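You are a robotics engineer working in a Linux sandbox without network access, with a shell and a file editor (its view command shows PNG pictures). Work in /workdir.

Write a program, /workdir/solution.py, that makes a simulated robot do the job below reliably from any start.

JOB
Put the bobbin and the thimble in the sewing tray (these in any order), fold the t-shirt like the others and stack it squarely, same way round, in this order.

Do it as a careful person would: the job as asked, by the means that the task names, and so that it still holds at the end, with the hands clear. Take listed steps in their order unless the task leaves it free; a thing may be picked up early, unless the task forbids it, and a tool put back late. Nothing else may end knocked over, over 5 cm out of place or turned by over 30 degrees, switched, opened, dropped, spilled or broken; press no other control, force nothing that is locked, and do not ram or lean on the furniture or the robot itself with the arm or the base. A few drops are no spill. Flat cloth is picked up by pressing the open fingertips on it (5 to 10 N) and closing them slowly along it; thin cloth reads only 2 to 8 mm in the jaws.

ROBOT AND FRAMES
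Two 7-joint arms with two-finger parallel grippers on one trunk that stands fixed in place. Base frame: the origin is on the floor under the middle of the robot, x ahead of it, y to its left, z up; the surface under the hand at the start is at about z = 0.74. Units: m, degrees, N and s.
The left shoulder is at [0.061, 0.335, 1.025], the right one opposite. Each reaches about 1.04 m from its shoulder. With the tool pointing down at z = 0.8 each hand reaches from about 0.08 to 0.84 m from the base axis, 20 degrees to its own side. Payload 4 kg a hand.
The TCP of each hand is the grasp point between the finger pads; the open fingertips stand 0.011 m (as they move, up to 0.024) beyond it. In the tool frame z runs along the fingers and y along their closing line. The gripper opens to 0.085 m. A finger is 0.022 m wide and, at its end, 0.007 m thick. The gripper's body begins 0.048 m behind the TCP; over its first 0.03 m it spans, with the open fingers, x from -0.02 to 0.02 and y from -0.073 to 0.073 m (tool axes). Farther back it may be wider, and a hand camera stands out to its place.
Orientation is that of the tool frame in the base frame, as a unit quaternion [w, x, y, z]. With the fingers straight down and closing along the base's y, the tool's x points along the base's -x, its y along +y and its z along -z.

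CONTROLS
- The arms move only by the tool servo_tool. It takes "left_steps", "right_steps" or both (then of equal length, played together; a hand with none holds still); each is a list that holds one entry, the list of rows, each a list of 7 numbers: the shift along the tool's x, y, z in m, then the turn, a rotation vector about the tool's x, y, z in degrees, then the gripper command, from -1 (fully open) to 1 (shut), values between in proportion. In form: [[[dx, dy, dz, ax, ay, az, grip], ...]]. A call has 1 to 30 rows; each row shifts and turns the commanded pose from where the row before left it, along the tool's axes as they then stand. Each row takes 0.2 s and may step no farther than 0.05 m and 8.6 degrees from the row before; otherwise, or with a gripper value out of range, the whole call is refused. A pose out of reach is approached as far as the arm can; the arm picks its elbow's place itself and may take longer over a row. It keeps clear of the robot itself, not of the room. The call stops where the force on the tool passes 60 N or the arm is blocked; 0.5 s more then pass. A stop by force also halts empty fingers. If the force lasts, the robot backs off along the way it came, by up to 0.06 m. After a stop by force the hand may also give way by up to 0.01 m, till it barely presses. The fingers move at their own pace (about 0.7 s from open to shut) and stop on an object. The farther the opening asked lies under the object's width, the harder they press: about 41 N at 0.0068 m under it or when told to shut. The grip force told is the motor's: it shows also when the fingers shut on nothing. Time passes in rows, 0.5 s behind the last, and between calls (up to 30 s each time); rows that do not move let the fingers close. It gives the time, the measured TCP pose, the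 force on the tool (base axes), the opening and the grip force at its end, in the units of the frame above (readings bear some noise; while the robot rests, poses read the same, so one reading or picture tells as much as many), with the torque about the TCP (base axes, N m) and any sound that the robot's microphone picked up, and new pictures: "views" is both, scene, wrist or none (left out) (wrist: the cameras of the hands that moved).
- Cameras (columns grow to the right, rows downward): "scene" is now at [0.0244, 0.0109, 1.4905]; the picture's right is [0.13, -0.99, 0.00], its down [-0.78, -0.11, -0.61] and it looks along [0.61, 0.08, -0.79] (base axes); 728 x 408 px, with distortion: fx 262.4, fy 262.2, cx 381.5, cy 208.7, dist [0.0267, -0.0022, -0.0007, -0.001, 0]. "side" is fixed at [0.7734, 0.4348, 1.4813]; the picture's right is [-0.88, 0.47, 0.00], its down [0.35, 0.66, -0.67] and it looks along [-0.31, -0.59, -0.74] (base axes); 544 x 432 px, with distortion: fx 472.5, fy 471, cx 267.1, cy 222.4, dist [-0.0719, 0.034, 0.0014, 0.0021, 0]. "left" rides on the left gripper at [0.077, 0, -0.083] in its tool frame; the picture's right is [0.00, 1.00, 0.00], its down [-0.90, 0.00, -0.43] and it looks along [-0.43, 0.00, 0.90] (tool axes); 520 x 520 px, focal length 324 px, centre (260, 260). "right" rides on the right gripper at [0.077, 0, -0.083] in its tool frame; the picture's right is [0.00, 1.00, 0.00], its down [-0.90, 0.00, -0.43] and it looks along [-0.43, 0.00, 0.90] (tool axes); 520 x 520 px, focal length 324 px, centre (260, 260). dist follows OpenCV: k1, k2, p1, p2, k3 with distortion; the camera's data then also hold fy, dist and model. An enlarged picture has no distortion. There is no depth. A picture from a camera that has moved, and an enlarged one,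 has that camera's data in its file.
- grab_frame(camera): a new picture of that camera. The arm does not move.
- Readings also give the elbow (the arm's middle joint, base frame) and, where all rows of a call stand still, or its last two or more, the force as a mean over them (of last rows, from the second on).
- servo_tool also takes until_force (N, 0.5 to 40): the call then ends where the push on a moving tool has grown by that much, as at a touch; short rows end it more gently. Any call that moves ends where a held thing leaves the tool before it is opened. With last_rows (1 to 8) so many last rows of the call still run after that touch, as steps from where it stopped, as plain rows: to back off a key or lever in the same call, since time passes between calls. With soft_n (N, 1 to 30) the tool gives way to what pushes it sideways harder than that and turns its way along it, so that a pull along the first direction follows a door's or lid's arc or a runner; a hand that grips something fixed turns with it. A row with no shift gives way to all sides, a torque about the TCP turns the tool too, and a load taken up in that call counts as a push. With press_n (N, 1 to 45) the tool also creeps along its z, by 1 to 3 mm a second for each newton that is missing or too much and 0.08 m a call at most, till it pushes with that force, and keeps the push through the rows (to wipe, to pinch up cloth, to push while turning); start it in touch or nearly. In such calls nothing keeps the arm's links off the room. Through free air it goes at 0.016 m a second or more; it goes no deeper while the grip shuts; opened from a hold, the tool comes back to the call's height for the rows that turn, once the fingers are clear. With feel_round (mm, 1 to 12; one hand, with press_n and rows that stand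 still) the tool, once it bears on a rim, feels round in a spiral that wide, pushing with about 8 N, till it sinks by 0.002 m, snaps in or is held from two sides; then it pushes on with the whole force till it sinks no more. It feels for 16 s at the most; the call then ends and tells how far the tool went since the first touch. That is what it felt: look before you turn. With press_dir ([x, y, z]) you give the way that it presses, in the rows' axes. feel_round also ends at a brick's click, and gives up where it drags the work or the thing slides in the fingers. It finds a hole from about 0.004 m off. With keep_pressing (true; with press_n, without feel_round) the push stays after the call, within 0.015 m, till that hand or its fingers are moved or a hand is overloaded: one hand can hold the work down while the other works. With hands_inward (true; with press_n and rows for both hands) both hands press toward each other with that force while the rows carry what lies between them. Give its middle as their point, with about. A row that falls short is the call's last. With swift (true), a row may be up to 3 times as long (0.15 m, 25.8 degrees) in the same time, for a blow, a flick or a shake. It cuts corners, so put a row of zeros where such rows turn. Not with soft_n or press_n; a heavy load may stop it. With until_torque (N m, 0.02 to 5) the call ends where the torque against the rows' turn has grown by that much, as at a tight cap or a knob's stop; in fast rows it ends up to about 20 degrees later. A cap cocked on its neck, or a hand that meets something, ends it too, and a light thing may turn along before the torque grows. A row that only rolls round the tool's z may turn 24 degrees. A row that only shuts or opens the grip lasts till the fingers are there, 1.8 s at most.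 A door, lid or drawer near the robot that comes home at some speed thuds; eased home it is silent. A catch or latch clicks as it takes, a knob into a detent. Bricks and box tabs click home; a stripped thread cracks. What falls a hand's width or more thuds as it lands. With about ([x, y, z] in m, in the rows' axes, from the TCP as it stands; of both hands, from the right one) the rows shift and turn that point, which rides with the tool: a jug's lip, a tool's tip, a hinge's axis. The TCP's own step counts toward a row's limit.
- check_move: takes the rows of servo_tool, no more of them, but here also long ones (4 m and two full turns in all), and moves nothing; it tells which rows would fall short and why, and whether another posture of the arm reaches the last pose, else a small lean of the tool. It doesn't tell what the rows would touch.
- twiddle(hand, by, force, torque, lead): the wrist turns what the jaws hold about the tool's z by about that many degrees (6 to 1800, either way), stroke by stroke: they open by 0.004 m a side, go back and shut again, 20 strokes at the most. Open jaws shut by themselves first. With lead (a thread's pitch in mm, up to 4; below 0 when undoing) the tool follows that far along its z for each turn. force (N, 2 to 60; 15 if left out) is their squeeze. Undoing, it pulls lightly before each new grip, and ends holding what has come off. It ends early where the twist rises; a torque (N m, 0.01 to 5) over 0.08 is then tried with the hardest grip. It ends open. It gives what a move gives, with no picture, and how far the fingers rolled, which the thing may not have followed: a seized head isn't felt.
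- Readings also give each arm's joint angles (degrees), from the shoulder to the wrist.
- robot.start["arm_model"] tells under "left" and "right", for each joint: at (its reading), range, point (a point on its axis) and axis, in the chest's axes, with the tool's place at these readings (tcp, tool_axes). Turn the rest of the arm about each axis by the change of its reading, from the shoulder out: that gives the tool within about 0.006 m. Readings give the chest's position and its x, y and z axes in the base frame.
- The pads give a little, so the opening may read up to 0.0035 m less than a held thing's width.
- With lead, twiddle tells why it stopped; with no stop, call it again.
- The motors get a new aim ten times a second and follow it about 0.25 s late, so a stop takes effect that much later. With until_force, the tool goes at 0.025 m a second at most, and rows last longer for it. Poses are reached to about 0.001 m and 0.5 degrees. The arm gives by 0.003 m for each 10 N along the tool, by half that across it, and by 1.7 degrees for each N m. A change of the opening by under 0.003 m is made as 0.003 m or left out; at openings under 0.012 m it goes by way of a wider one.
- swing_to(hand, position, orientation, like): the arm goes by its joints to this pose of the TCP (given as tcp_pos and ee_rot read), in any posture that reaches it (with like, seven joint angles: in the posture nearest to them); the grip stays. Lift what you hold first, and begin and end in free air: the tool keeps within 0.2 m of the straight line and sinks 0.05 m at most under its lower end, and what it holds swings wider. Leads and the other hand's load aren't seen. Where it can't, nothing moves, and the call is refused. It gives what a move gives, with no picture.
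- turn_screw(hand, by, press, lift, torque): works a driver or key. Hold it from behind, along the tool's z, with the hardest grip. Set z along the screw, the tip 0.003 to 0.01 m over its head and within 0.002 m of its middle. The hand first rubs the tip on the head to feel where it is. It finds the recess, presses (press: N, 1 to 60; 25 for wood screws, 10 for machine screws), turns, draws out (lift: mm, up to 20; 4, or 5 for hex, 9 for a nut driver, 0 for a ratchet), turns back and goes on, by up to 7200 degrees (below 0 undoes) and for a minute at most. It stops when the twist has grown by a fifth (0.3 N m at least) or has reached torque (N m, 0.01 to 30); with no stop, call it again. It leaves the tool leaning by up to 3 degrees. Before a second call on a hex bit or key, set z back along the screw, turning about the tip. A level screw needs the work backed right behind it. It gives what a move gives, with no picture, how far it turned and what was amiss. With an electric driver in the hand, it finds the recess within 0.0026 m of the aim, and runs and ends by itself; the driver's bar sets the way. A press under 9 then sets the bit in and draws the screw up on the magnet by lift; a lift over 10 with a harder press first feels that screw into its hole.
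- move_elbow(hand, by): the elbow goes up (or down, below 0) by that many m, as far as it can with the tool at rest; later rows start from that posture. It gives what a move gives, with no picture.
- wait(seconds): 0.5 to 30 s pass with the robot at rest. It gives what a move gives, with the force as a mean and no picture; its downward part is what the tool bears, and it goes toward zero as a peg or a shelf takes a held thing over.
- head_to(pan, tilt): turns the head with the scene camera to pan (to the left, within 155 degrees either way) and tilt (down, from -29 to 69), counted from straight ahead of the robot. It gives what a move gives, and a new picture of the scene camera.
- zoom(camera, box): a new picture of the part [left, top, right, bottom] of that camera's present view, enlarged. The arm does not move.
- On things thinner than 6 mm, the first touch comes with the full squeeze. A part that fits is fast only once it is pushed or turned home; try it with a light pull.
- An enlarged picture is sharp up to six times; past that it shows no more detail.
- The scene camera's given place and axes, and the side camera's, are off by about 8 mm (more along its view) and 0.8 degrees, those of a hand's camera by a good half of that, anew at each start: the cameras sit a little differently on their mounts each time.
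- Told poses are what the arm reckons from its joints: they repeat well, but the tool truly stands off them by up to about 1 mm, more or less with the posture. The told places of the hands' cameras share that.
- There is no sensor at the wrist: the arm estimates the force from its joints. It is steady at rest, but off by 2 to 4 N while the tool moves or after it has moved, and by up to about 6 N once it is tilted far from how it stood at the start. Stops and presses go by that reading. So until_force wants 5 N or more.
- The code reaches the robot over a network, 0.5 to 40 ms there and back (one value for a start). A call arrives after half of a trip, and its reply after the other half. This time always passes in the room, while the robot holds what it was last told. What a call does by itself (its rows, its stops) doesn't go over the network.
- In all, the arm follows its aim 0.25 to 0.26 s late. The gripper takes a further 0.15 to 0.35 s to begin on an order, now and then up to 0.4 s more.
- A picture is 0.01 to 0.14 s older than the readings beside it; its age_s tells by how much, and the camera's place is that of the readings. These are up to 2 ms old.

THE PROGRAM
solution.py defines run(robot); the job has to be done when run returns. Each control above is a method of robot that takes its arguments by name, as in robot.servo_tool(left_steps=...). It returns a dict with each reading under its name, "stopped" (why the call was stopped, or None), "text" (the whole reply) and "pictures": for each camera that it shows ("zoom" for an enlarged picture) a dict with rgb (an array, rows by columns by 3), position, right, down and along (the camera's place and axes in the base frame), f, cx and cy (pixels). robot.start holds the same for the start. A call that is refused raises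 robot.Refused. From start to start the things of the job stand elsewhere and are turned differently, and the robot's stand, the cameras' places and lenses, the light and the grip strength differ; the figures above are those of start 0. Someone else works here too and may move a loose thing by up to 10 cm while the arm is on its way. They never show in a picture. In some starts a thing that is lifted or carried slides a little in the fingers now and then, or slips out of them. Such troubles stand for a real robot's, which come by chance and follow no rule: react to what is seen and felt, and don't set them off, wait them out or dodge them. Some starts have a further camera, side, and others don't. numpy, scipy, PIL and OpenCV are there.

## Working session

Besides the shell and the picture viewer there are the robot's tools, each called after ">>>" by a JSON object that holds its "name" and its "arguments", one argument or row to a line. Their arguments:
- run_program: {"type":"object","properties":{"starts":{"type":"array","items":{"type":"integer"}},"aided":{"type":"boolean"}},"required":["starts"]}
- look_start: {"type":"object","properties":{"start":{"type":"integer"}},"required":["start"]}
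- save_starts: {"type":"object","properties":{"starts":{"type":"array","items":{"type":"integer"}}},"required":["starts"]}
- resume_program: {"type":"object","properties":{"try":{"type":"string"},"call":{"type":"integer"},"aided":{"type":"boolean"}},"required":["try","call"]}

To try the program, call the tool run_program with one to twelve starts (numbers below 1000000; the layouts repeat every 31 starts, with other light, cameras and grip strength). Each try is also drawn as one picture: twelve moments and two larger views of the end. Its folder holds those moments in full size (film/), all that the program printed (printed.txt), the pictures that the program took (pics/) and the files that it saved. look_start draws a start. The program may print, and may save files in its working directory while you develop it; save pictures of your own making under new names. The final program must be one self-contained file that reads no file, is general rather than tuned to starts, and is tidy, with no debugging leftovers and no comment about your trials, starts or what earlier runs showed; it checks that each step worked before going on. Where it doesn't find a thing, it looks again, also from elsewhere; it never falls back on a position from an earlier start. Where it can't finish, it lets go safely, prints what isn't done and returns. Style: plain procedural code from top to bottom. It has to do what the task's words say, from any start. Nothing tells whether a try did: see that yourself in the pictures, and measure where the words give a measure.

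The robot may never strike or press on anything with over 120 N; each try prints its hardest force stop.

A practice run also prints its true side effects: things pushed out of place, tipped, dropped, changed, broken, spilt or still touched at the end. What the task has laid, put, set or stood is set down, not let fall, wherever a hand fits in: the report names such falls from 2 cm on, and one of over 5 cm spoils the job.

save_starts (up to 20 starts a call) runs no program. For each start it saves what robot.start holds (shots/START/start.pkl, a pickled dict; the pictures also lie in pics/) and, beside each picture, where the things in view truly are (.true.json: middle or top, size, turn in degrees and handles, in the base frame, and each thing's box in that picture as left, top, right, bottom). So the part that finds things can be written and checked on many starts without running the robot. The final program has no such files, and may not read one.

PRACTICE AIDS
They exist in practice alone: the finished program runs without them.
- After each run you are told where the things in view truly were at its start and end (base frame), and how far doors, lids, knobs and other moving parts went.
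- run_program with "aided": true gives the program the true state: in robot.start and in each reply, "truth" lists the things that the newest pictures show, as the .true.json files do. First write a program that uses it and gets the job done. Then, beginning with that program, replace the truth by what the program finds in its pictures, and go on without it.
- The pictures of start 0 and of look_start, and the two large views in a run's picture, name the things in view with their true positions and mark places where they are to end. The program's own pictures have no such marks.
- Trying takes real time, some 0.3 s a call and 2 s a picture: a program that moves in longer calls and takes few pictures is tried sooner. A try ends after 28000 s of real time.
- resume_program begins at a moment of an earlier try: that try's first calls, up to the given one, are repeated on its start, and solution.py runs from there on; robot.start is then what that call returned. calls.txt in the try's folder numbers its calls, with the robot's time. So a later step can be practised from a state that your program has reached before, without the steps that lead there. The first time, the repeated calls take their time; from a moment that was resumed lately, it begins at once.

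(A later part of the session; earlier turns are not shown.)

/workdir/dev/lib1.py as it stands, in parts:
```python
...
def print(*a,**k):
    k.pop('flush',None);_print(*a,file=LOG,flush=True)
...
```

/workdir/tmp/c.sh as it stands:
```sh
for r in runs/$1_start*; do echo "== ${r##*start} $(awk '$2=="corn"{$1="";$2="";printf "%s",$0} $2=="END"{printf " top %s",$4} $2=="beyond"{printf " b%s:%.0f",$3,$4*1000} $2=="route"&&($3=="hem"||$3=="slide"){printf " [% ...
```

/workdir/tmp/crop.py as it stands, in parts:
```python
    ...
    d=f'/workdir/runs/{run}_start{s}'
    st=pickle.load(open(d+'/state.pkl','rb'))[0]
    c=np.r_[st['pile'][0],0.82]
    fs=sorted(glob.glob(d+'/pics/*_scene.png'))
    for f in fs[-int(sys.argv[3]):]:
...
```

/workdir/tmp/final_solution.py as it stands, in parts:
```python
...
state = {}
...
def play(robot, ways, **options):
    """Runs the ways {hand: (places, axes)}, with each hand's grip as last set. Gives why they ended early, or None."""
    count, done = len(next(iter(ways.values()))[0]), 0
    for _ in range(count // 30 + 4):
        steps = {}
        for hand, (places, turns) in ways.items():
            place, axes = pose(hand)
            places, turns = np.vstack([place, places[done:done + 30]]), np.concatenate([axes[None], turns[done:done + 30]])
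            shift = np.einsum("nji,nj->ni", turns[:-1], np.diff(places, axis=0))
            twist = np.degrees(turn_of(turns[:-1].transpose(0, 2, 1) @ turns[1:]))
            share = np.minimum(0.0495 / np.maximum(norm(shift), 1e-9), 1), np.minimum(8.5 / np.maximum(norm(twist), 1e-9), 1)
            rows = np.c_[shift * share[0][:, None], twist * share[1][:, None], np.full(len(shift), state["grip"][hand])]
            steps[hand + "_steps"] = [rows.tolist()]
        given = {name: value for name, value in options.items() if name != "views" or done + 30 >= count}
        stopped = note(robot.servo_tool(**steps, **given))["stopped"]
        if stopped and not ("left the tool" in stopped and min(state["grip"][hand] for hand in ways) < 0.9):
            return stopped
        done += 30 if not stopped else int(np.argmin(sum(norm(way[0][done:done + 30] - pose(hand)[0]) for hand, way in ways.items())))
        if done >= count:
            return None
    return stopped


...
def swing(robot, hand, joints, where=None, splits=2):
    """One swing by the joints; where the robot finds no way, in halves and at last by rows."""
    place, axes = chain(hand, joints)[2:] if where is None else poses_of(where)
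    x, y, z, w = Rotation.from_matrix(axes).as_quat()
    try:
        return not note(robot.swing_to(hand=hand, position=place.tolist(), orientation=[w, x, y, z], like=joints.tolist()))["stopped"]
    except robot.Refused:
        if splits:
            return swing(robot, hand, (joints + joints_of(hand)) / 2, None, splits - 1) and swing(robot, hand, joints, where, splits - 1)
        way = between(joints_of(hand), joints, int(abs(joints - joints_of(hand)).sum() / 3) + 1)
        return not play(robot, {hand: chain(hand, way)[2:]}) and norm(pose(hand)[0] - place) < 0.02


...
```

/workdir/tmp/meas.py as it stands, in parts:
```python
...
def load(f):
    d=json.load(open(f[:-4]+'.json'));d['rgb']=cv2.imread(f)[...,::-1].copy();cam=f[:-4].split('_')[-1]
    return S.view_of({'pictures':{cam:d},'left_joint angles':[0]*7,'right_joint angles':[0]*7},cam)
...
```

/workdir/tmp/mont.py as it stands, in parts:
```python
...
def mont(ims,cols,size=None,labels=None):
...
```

View /workdir/tmp/a.png

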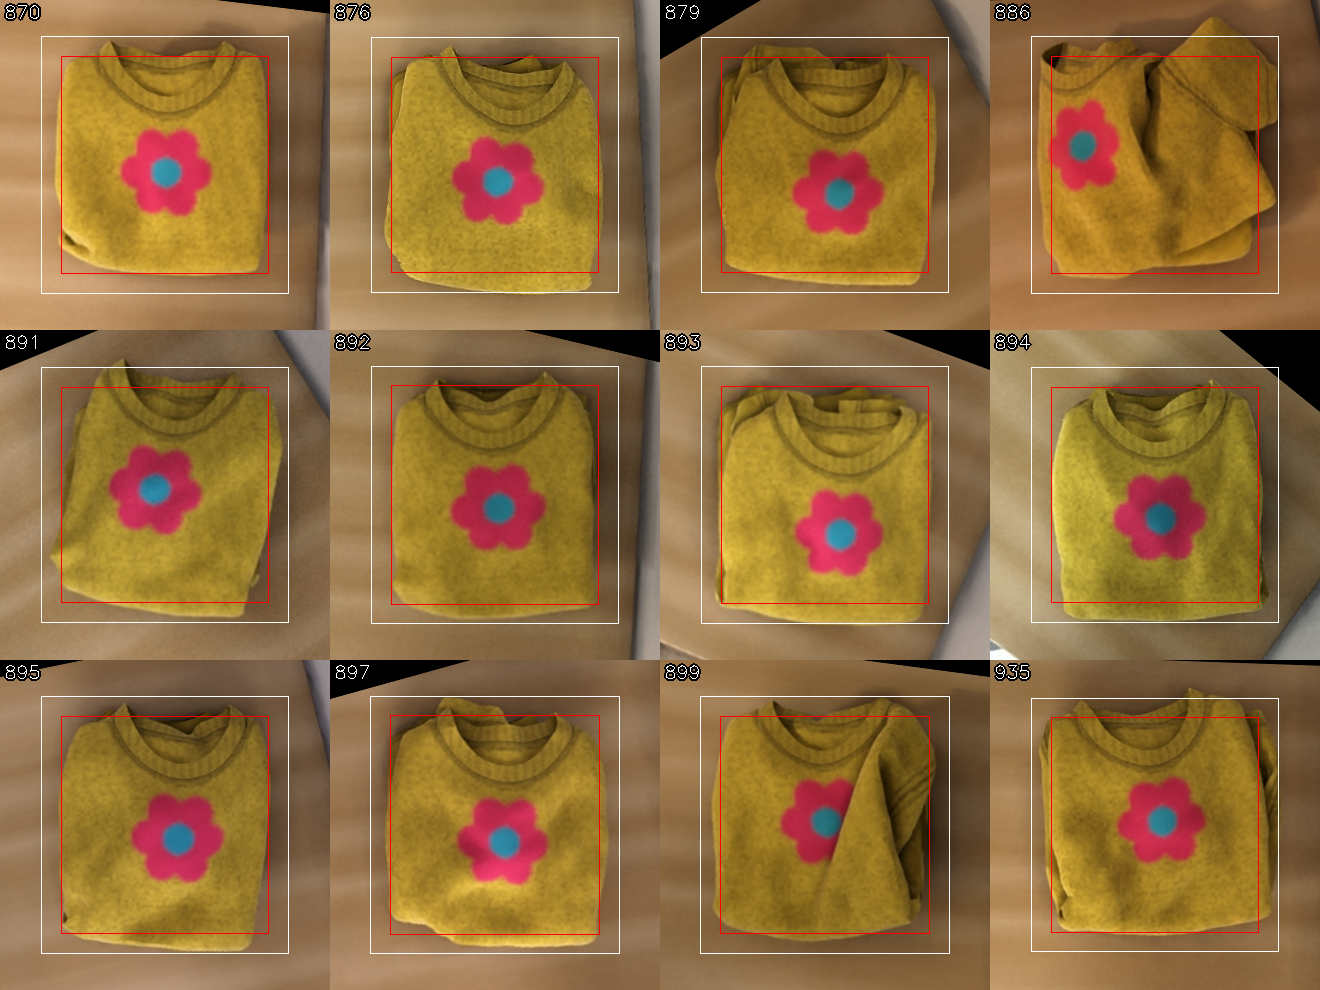

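```bash
cd /workdir; python3 tmp/seq.py 082 886,899,935 250 6; cat tmp/seq.py | head -30
```

```text
import sys; sys.path.insert(0,'/workdir/tmp')
from meas import *
# seq.py run starts size : the pictures of the shirt phase, raw, cropped
n=int(sys.argv[3]);ims=[];lab=[];K=int(sys.argv[4])
for s in sys.argv[2].split(','):
    fs=files(f'/workdir/runs/{sys.argv[1]}_start{s}');S.state.update(mount={},casts={})
    vs=[load(f) for f in fs];c0=aim(vs[-1])
    keep=[f for f,v in zip(fs,vs) if S.norm(aim(v)-c0)>0.06][::-1][::2][:K][::-1]+[fs[-1]]
    for f in keep: ims.append(cv2.resize(cv2.imread(f)[20:380,80:440],(n,n),interpolation=cv2.INTER_AREA));lab.append(s+' '+f.split('/')[-1][:3])
cv2.imwrite('/workdir/tmp/a.png',mont(ims,K+1,None,lab))
```

View /workdir/tmp/a.png

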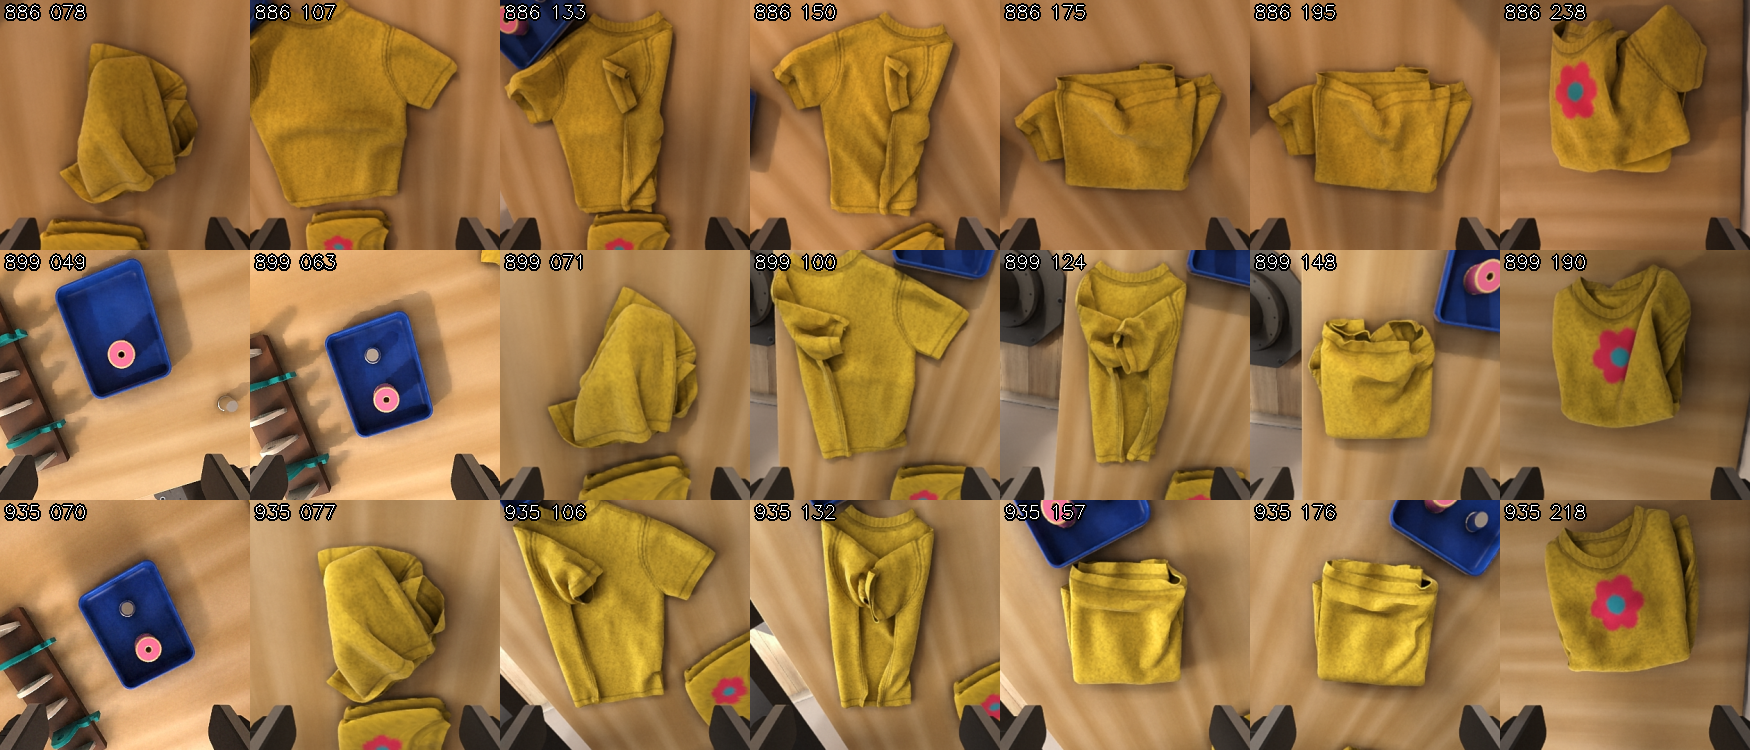

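```bash
cd /workdir; sed -n 72,100p runs/082_start886/calls.txt | tr '\n' ';' | sed 's/servo_tool/st/g'; echo; cat runs/082_start886/printed.txt; ls runs/082_start899/film runs/082_start886/film; git log --oneline 2>/dev/null | head -3; ls -d src*; grep -n "def fold_side" -A32 src_073/e_zfold.py | head -80
```

```text
72 196.1 s st;73 200.1 s wait;74 205.9 s st;75 206.4 s st;76 207.6 s st;77 209.0 s st;78 211.1 s st;79 215.1 s swing_to;80 218.3 s swing_to;81 219.5 s st;82 220.3 s swing_to;83 222.8 s swing_to;84 223.5 s st;85 237.7 s swing_to;86 241.8 s swing_to;87 243.2 s swing_to;88 244.8 s st;89 246.3 s st;90 247.2 s st;91 248.9 s st;92 249.6 s st;93 251.3 s st;94 252.3 s st;95 253.6 s st;96 254.3 s st;97 257.9 s st;98 259.0 s st;99 260.9 s st;100 262.2 s st;
Stopped, as the shirt does not lie squarely on the pile. Not done: stack it squarely.
runs/082_start886/film:
00_0s.png
01_36s.png
02_57s.png
03_90s.png
04_111s.png
05_141s.png
06_181s.png
07_238s.png
08_282s.png
09_364s.png
10_433s.png
11_520s.png

runs/082_start899/film:
00_0s.png
01_28s.png
02_46s.png
03_69s.png
04_99s.png
05_116s.png
06_157s.png
07_188s.png
08_228s.png
09_286s.png
10_338s.png
11_396s.png
src
src_029
src_034
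src_035
src_036
src_041
src_043
src_048
src_060
src_073
src_074
src_082
src_old
34:def fold_side(robot, lie, outline):
35-    """Folds the far side of the shirt, with its sleeve, onto the back."""
36-    corners, bites, starts = corners_of(outline), {}, {}
37-    # Where each corner can be taken: the direction of an edge, how far along it, the direction out of it, the hand's
38-    # twist during the fold, and a cost.
39-    edges = {"left": ((-126, 0.013, -35, T("ftw", 0), 0), (147, 0.013, 57, -T("ftw", 0), 8)),
40-             "right": ((90, 0.013, 0, 0, 0), (90, 0.033, 0, 0, 6), (180, 0.013, -90, 0, 15))}
41-    for hand, point in zip(HANDS, (SLEEVE_TIP, HEM_CORNER)):
42-        flat = placed(point, *lie)
43-        tip = min(corners, key=lambda c: norm(c[1] - flat) - 0.0002 * c[0])[1]
44-        if norm(tip - flat) > 0.06:
45-            return False
46-        bites[hand] = [bite_at(outline, tip + inset * heading(lie[1] + along - 90), lie[1] + outward - 90, T("w1", 0.028))
47-                       for along, inset, outward, _, _ in edges[hand]]
48-        starts[hand] = [bite[0] + flat - tip for bite in bites[hand]]
49-    for lean in (45, 25):
50-        options = {hand: [] for hand in HANDS}
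51-        for hand, away in zip(HANDS, (1, -1)):
52-            for bite, start, (*_, twist, cost) in zip(bites[hand], starts[hand], edges[hand]):
53-                keys = taking_keys(bite, hand == "left", away * heading(lie[1]), 0.004)
54-                yaw = keys[0][3]
55-                options[hand].append((cost + crowding(bite), keys + [key(start, 0.016, yaw, STEADY)] + folding_keys(hand, start, lie, 1, yaw, twist, lean)))
56-        route = plan(options)
57-        trace_route("side", route, bites)  #D
58-        if route[0] < UNSAFE:
59-            break
60-    spots = take_cloth(robot, route, bites)
61-    if spots is None:
62-        return False
63-    done = carry(robot, stretch_of(spots, 4, 9), 0.02)
64-    let_go(robot, HANDS, stretch_of(spots, 9) if done else None)
65-    return done
66-
--
88:def fold_sides(robot, lie, outline):
89-    """Folds the shirt to a strip. Gives its lie and outline."""
90-    rim = along_edges(SHIRT)
91-    rim = rim[abs(rim[:, 0]) < 0.055]
92-    for _ in range(3):
93-        fold_side(robot, lie, outline)
94-        outline, views = see_shirt(robot, placed(SHIRT_MIDDLE, *lie), lie[1], 0.4, 0.006)
95-        widths = widths_of(outline, lie, np.arange(0.02, 0.3, 0.045))
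96-        trace_top("side1", views, outline, placed(rim, *lie), (lie, widths.T))  #D
97-        if widths.max() < 0.12:
98-            return lie, outline
99-    raise GiveUp("the shirt's side would not fold")
100-
101-
102-def plan_slide(lie, goal, length):
103-    """A way that presses open fingertips on the folded shirt and slides it to the goal; a strip takes both hands."""
104-    low, turned = 0.008 + tip_beyond_tcp(0.08) - TIP, wrap(goal[1] - lie[1])
105-    start, end = placed((0, length / 2), *lie), placed((0, length / 2), *goal)
106-
107-    def options(along):
108-        stops = [(start + (end - start) * share + along * heading(lie[1] + turned * share), turned * share) for share in np.linspace(0, 1, 4)]
109-        steps = [(*stops[0], 0.13, LOOSE)] + [(*stop, 0.0, (20, 22, 2.5)) for stop in stops] + [(*stops[-1], 0.12, LOOSE)]
110-        return [(abs(more) / 20, [key(place, low + up, lie[1] + more + angle, give) for place, angle, up, give in steps]) for more in (0, 45, -45, 90)]
111-
112-    if length > 0.25:
113-        return plan({"left": options(0.085), "right": options(-0.085)})
114-    return min((plan({hand: options(0.0)}) for hand in HANDS), key=lambda route: route[0])
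115-
116-
117-def slide(robot, route):
118-    spots = set_out(robot, route)
119-    hold_still(robot, {hand: 0.08 for hand in spots})
120-    glide(robot, {hand: [raised(way[1], 0.035)] for hand, way in spots.items()})
```

View /workdir/runs/082_start899/film.png

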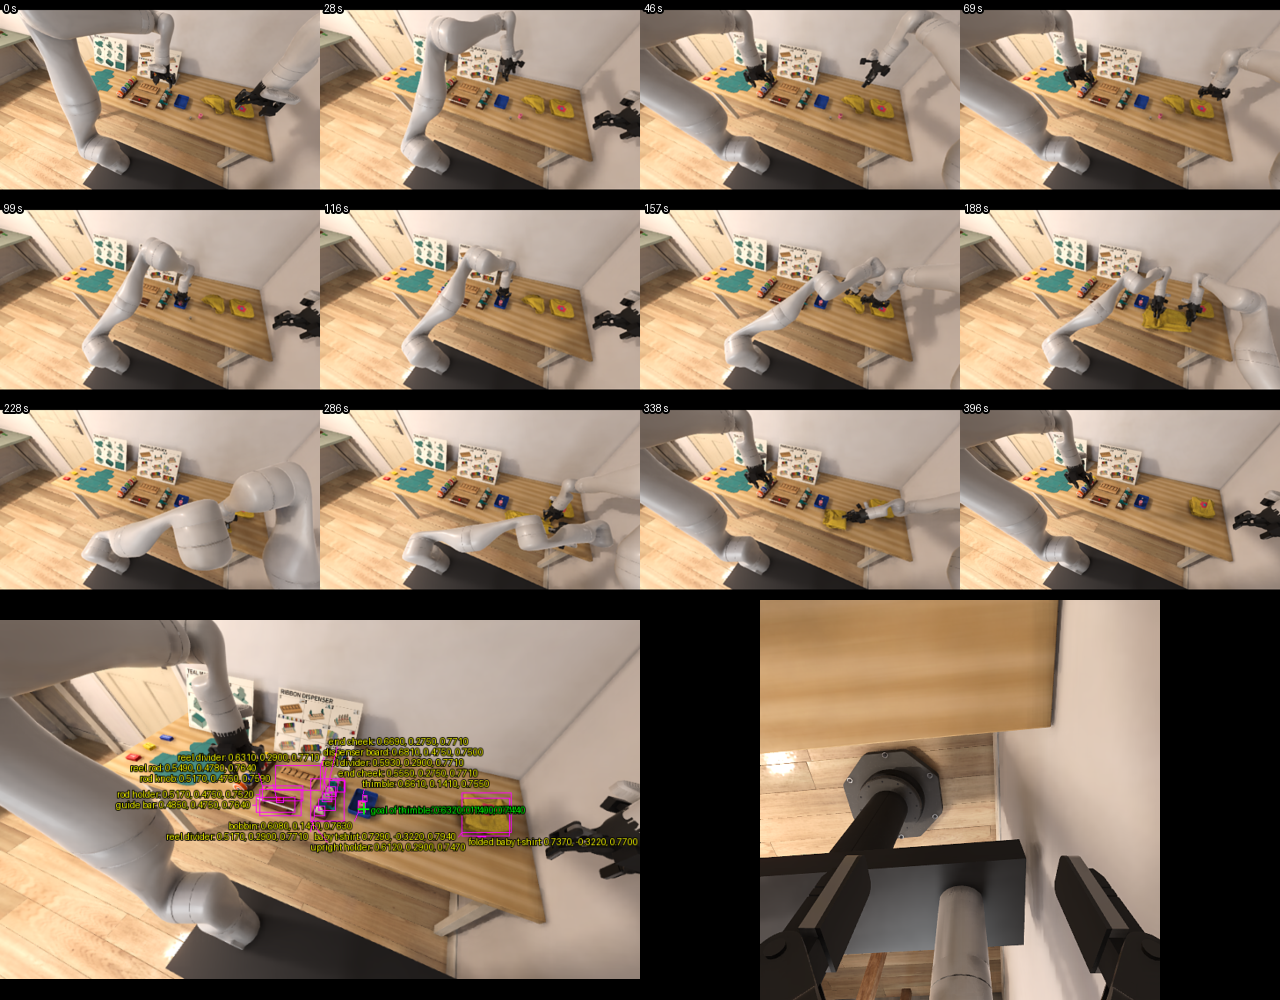

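```bash
cd /workdir; cat > tmp/hang.py <<'E'
import sys,json,glob,cv2,numpy as np,re
sys.path.insert(0,'/workdir/tmp')
from mont import *
import pickle
ims=[];lab=[];n=int(sys.argv[3])
for d in sorted(x for r in sys.argv[1].split(',') for x in glob.glob(f'/workdir/runs/{r}_start*')):
    st=pickle.load(open(d+'/state.pkl','rb'))[0]
    tags=[l.split()[2] for l in open(d+'/log.txt') if l.split()[1:2]==['corn']]
    fs=sorted(glob.glob(d+'/pics/*_scene.png'))[-len(tags):]
    for tag in sys.argv[2].split(','):
        f=fs[len(tags)-1-tags[::-1].index(tag)]
        a=np.radians(st['pile'][1]);c=np.r_[st['pile'][0]+(0.11*np.array([np.cos(a),np.sin(a)]) if tag=='hang' else 0),0.9 if tag=='hang' else 0.81]
        j=json.load(open(f[:-4]+'.json'));im=cv2.imread(f)
        p=c-np.array(j['position']);z=p@j['along'];u=j['cx']+j['f']*(p@j['right'])/z;v=j['cy']+j['f']*(p@j['down'])/z
        h=int(0.15*j['f']/z);im=cv2.copyMakeBorder(im,200,200,200,200,0);u=int(u)+200;v=int(v)+200
        ims.append(cv2.resize(im[v-h:v+h,u-h:u+h],(n,n),interpolation=cv2.INTER_CUBIC));lab.append(d[-3:])
cv2.imwrite('/workdir/tmp/a.png',mont(ims,int(sys.argv[4]),None,lab))
E
python3 tmp/hang.py 079,081 hang,laid 200 8; grep -n "aside" src_0*/e_zfold.py | cut -c1-170 | head -20
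```

```text
src_060/e_zfold.py:237:    lie, centre = (placed((T("aside", 0.01), 0), *lie), lie[1]), placed((-T("aside", 0.01), 0), centre, angle)
src_073/e_zfold.py:242:    lie, centre = (placed((T("aside", 0.004), 0), *lie), lie[1]), placed((-T("aside", 0.004), 0), centre, angle)
src_074/e_zfold.py:248:    under, aside = 0.015, 0.004          # how far the finger goes under the fold, and how far beside its middle
src_074/e_zfold.py:249:    lie, centre = (placed((aside, 0), *lie), lie[1]), placed((-aside, 0), centre, angle)
src_082/e_zfold.py:225:    under, aside = 0.015, 0.004          # how far the finger goes under the fold, and how far beside its middle
src_082/e_zfold.py:226:    lie, centre = (placed((aside, 0), *lie), lie[1]), placed((-aside, 0), centre, angle)
```

View /workdir/tmp/a.png

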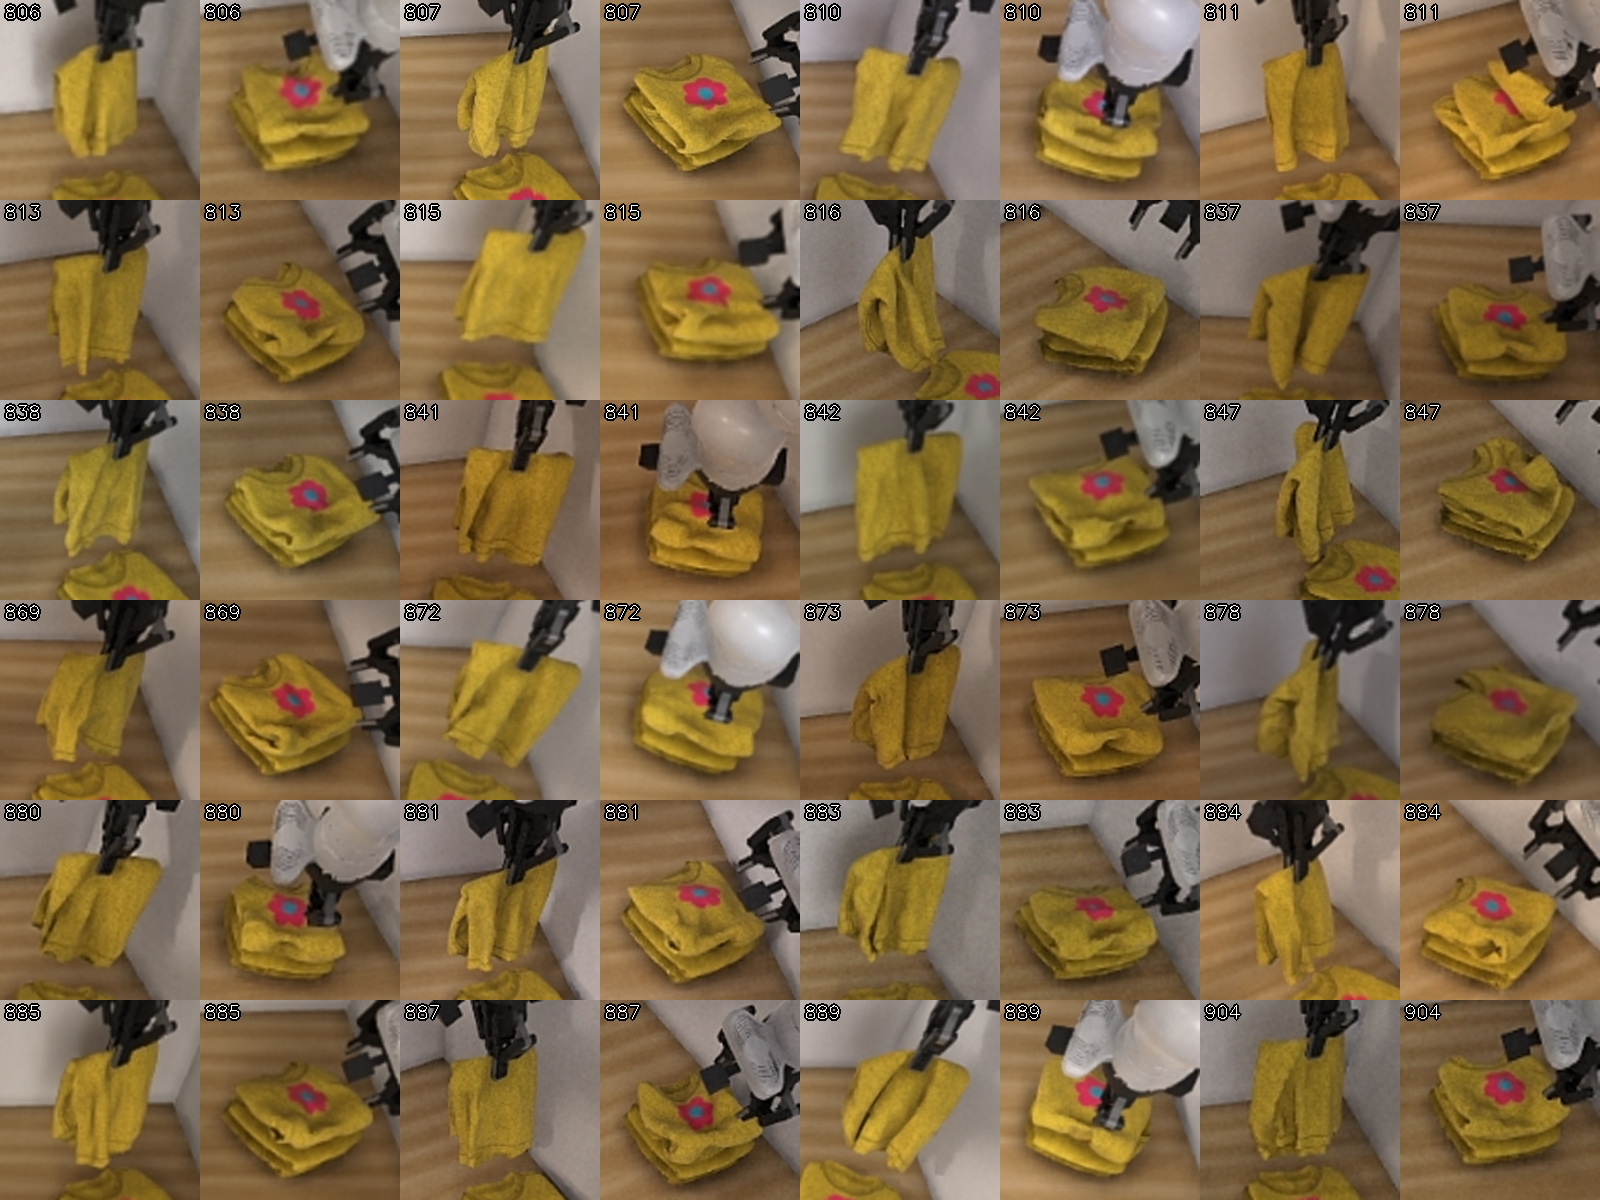

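```bash
cd /workdir; grep -n "over = \|LOOSE, SCOOP_LEAN\|key(over" src_0*/e_zfold.py src_04*/e_shirt.py 2>/dev/null | cut -c1-260; grep -h "TUNE" runs/0[4-7]*/log.txt | grep -o "'\(over\|aside\|peel[a-z0-9]*\|lift[a-z0-9]*\)': [^,}]*" | sort | uniq -c; cat tmp/meas.py
```

```text
src_029/e_zfold.py:223:    over = lie[0] + (length - 0.03) * up
src_029/e_zfold.py:225:    keys += [key(lie[0] + (held + 0.025) * up, 0.085, yaw, LOOSE, tilt / 2 * up), key(over, hang + 0.015, yaw, LOOSE)]
src_029/e_zfold.py:226:    keys += [key(over + (centre + land * forward - over) * share, hang + 0.075, yaw + turned * share, FREE) for share in (0.2, 0.6)]
src_034/e_zfold.py:244:    over = lie[0] + (length - 0.03) * up
src_034/e_zfold.py:246:    keys += [key(lie[0] + (held + 0.025) * up, 0.085, yaw, LOOSE, tilt / 2 * up), key(over, hang + 0.015, yaw, LOOSE)]
src_034/e_zfold.py:247:    keys += [key(over + (centre + land * forward - over) * share, hang + 0.075, yaw + turned * share, FREE) for share in (0.2, 0.6)]
src_035/e_zfold.py:244:    over = lie[0] + (length - 0.03) * up
src_035/e_zfold.py:246:    keys += [key(lie[0] + (held + 0.025) * up, 0.085, yaw, LOOSE, tilt / 2 * up), key(over, hang + 0.015, yaw, LOOSE)]
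src_035/e_zfold.py:247:    keys += [key(over + (centre + land * forward - over) * share, hang + 0.075, yaw + turned * share, FREE) for share in (0.2, 0.6)]
src_036/e_zfold.py:235:    over = lie[0] + (length - 0.03) * up
src_036/e_zfold.py:237:    keys += [key(lie[0] + (held + 0.025) * up, 0.085, yaw, LOOSE, tilt / 2 * up), key(over, hang + 0.015, yaw, LOOSE)]
src_036/e_zfold.py:238:    keys += [key(over + (centre + land * forward - over) * share, hang + 0.075, yaw + turned * share, FREE) for share in (0.2, 0.6)]
src_041/e_zfold.py:235:    over = lie[0] + (length - 0.03) * up
src_041/e_zfold.py:237:    keys += [key(lie[0] + (held + 0.025) * up, 0.085, yaw, LOOSE, tilt / 2 * up), key(over, hang + 0.015, yaw, LOOSE)]
src_041/e_zfold.py:238:    keys += [key(over + (centre + land * forward - over) * share, hang + 0.075, yaw + turned * share, FREE) for share in (0.2, 0.6)]
src_043/e_zfold.py:245:    over = lie[0] + (length - 0.03) * up
src_043/e_zfold.py:247:    keys += [key(lie[0] + (held + 0.025) * up, 0.085, yaw, LOOSE, tilt / 2 * up), key(over, hang + 0.015, yaw, LOOSE)]
src_043/e_zfold.py:248:    keys += [key(over + (centre + land * forward - over) * share, hang + 0.075, yaw + turned * share, FREE) for share in (0.2, 0.6)]
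src_048/e_zfold.py:245:    over = lie[0] + (length - 0.03) * up
src_048/e_zfold.py:247:    keys += [key(lie[0] + (held + 0.025) * up, 0.085, yaw, LOOSE, tilt / 2 * up), key(over, hang + 0.015, yaw, LOOSE)]
src_048/e_zfold.py:248:    keys += [key(over + (centre + land * forward - over) * share, hang + 0.075, yaw + turned * share, FREE) for share in (0.2, 0.6)]
src_060/e_zfold.py:246:    over = lie[0] + (length - 0.03) * up
src_060/e_zfold.py:248:    keys += [key(lie[0] + (held + 0.025) * up, 0.085, yaw, LOOSE, tilt / 2 * up), key(over, hang + 0.015, yaw, LOOSE)]
src_060/e_zfold.py:249:    keys += [key(over + (centre + land * forward - over) * share, hang + 0.075, yaw + turned * share, FREE) for share in (0.2, 0.6)]
src_073/e_zfold.py:251:    over = lie[0] + (length - 0.03) * up
src_073/e_zfold.py:253:    keys += [key(lie[0] + (held + 0.025) * up, 0.085, yaw, LOOSE, tilt / 2 * up), key(over, hang + 0.015, yaw, LOOSE)]
src_073/e_zfold.py:254:    keys += [key(over + (centre + land * forward - over) * share, hang + 0.075, yaw + turned * share, FREE) for share in (0.2, 0.6)]
src_074/e_zfold.py:257:    over = lie[0] + (length - 0.03) * up
src_074/e_zfold.py:259:    keys += [key(lie[0] + (held + 0.025) * up, 0.085, yaw, LOOSE, SCOOP_LEAN / 2 * up), key(over, hang + 0.015, yaw, LOOSE)]
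src_074/e_zfold.py:260:    keys += [key(over + (centre + land * forward - over) * share, hang + 0.075, yaw + turned * share, FREE) for share in (0.2, 0.6)]
src_082/e_zfold.py:234:    over = lie[0] + (length - 0.03) * up
src_082/e_zfold.py:236:    keys += [key(lie[0] + (held + 0.025) * up, 0.085, yaw, LOOSE, SCOOP_LEAN / 2 * up), key(over, hang + 0.015, yaw, LOOSE)]
src_082/e_zfold.py:237:    keys += [key(over + (centre + land * forward - over) * share, hang + 0.075, yaw + turned * share, FREE) for share in (0.2, 0.6)]
      6 'aside': 0.005
      8 'aside': 0.01
import sys,glob,json,cv2,numpy as np,importlib.util
sys.path.insert(0,'/workdir/tmp')
from mont import *
sp=importlib.util.spec_from_file_location('S','/workdir/tmp/final_solution.py');S=importlib.util.module_from_spec(sp);sp.loader.exec_module(S)
S.balls=lambda h,j:np.zeros((len(S.RADII),3))+[0,0,9];S.chain=lambda h,j:(np.zeros((7,3))+[0,0,9],)
def load(f):
    d=json.load(open(f[:-4]+'.json'));d['rgb']=cv2.imread(f)[...,::-1].copy();cam=f[:-4].split('_')[-1]
    return S.view_of({'pictures':{cam:d},'left_joint angles':[0]*7,'right_joint angles':[0]*7},cam)
def files(r): return sorted([f for f in glob.glob(r+'/pics/*.png') if 'scene' not in f and 'side' not in f],key=lambda f:int(f.split('/')[-1].split('_')[0]))
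def aim(v,z=0.78):
    d=v['axes']@S.sight_lines(v,[[260,197]])[0];return (v['position']+d*(z-v['position'][2])/d[2])[:2]
def top(v,c,a,half,n,h):
    u=np.linspace(-half,half,n);P=S.placed(np.stack(np.meshgrid(u,-u),-1),c,a);px=S.project(v,S.at_height(P,h)).astype(np.float32)
    return cv2.remap(v['rgb'][...,::-1],px[...,0],px[...,1],cv2.INTER_LINEAR)
if __name__=='__main__':
  runs=sorted(glob.glob(f'/workdir/runs/{sys.argv[1]}_*'),key=lambda r:int(r.split('start')[-1]))
  if sys.argv[2]!='all': runs=[f'/workdir/runs/{sys.argv[1]}_start{s}' for s in sys.argv[2].split(',')]
  n=int(sys.argv[3]);ims=[];lab=[];half=0.125
  for r in runs:
    S.state.update(mount={},casts={});fs=files(r);vs=[load(f) for f in fs];name=r.split('start')[-1]
    S.calibrate(vs[2:9])
    c0=aim(vs[-1]);near=[v for v in vs[2:-2] if S.norm(aim(v)-c0)<0.06]
    box=S.find_pile(near[-2:],c0,0.2) if near else None
    if not box: print(name,'no pile');continue
    c,a,size=box
    new=S.find_pile(vs[-2:],c,0.2,0.06)
    # outline of everything that is cloth
    u=np.arange(-0.14,0.14,0.001);L=np.stack(np.meshgrid(u,u),-1);m=S.agreed(vs[-2:],'cloth',S.at_height(S.placed(L,c,a),0.04))>0.5
    p=L[cv2.morphologyEx(m.astype(np.uint8),cv2.MORPH_OPEN,np.ones((3,3)))>0]
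    over=np.array([-p[:,0].min()-size[1]/2,p[:,0].max()-size[1]/2,-p[:,1].min()-size[0]/2,p[:,1].max()-size[0]/2])
    print(name,'pile',(size*1000).round(),'beyond left,right,fold,collar mm',(over*1000).round(),'turn',new and round(S.wrap(new[1]-a,90)),'size',new and (new[2]*1000).round())
    v=min(vs[-2:],key=lambda v:S.norm(v['position'][:2]-c));im=top(v,c,a,half,n,0.05)
    for g,col in((0,(0,0,255)),(0.015,(255,255,255))):
        q=lambda x:int(round((x+half)/2/half*(n-1)))
        cv2.rectangle(im,(q(-size[1]/2-g),q(-size[0]/2-g)),(q(size[1]/2+g),q(size[0]/2+g)),col,1)
    ims.append(im);lab.append(name)
    if len(sys.argv)>5: ims.append(top(near[-1],c,a,half,n,0.036));lab.append('ref')
  cv2.imwrite('/workdir/tmp/a.png',mont(ims,int(sys.argv[4]),None,lab))
```

```bash
cd /workdir; grep -ln "def fold_side(robot, lie, outline, side\|def fold_side(robot, lie, side" src_*/e_*.py; grep -h "^[0-9]* side1 \|^[0-9]* side-1 " runs/081*/log.txt runs/079*/log.txt | sed 's/.*\[\[/[[/; s/ top.*//; s/  */ /g' | awk 'NR<=14'; python3 - <<'E'
import glob,re,numpy as np
for tag in('side-1','side1'):
    W=[]
    for f in glob.glob('/workdir/runs/08[1]*/log.txt')+glob.glob('/workdir/runs/079*/log.txt')+glob.glob('/workdir/runs/073*/log.txt'):
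        for l in open(f):
            if l.split()[1:2]==[tag]:
                m=re.search(r'\[\[(.*?)\] \[(.*?)\]\]',l);W.append([np.array(m.group(i).split(),float) for i in(1,2)])
    W=np.array(W);print(tag,len(W));print(W.min(0));print(W.max(0))
E
```

```text
src_029/e_zfold.py
src_034/e_zfold.py
src_035/e_zfold.py
src_036/e_zfold.py
src_041/e_zfold.py
[[-0.058 -0.064 -0.07 -0.074 -0.077 -0.08 -0.082] [ 0.113 0.122 0.124 0.127 0.182 0.203 0.139]])
[[-0.054 -0.06 -0.065 -0.068 -0.07 -0.071 -0.07 ] [ 0.057 0.055 0.072 0.076 0.081 0.09 0.093]])
[[-0.066 -0.073 -0.078 -0.081 -0.082 -0.088 -0.086] [ 0.115 0.121 0.125 0.125 0.181 0.204 0.138]])
[[-0.063 -0.068 -0.072 -0.074 -0.073 -0.075 -0.071] [ 0.063 0.062 0.072 0.079 0.079 0.086 0.082]])
[[-0.068 -0.074 -0.08 -0.083 -0.082 -0.088 -0.092] [ 0.125 0.118 0.121 0.126 0.183 0.204 0.14 ]])
[[-0.068 -0.072 -0.077 -0.079 -0.077 -0.077 -0.078] [ 0.064 0.06 0.058 0.068 0.076 0.091 0.087]])
[[-0.068 -0.074 -0.078 -0.082 -0.085 -0.089 -0.088] [ 0.115 0.121 0.125 0.128 0.179 0.206 0.125]])
[[-0.062 -0.068 -0.071 -0.074 -0.076 -0.077 -0.075] [ 0.063 0.073 0.079 0.081 0.09 0.098 0.101]])
[[-0.051 -0.06 -0.067 -0.071 -0.075 -0.079 -0.08 ] [ 0.118 0.111 0.123 0.129 0.183 0.207 0.139]])
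[[-0.054 -0.058 -0.06 -0.06 -0.06 -0.058 -0.053] [ 0.06 0.072 0.075 0.076 0.081 0.095 0.085]])
[[-0.062 -0.067 -0.072 -0.073 -0.076 -0.078 -0.079] [ 0.119 0.115 0.124 0.128 0.182 0.203 0.14 ]])
[[-0.065 -0.067 -0.068 -0.066 -0.067 -0.065 -0.063] [ 0.061 0.061 0.069 0.07 0.076 0.089 0.084]])
[[-0.049 -0.057 -0.063 -0.069 -0.074 -0.078 -0.08 ] [ 0.111 0.118 0.127 0.129 0.182 0.205 0.138]])
[[-0.041 -0.046 -0.053 -0.056 -0.06 -0.065 -0.065] [ 0.074 0.079 0.089 0.086 0.084 0.094 0.101]])
side-1 36
[[-0.081 -0.084 -0.087 -0.089 -0.09  -0.093 -0.092]
 [ 0.105  0.109  0.119  0.124  0.179  0.202  0.125]]
[[-0.049 -0.057 -0.063 -0.069 -0.072 -0.074 -0.075]
 [ 0.127  0.122  0.128  0.13   0.184  0.207  0.142]]
side1 36
[[-0.098 -0.095 -0.093 -0.092 -0.085 -0.082 -0.081]
 [ 0.025  0.038  0.054  0.064  0.064  0.069  0.073]]
[[-0.041 -0.046 -0.053 -0.056 -0.06  -0.058 -0.053]
 [ 0.089  0.092  0.093  0.089  0.094  0.103  0.11 ]]
```

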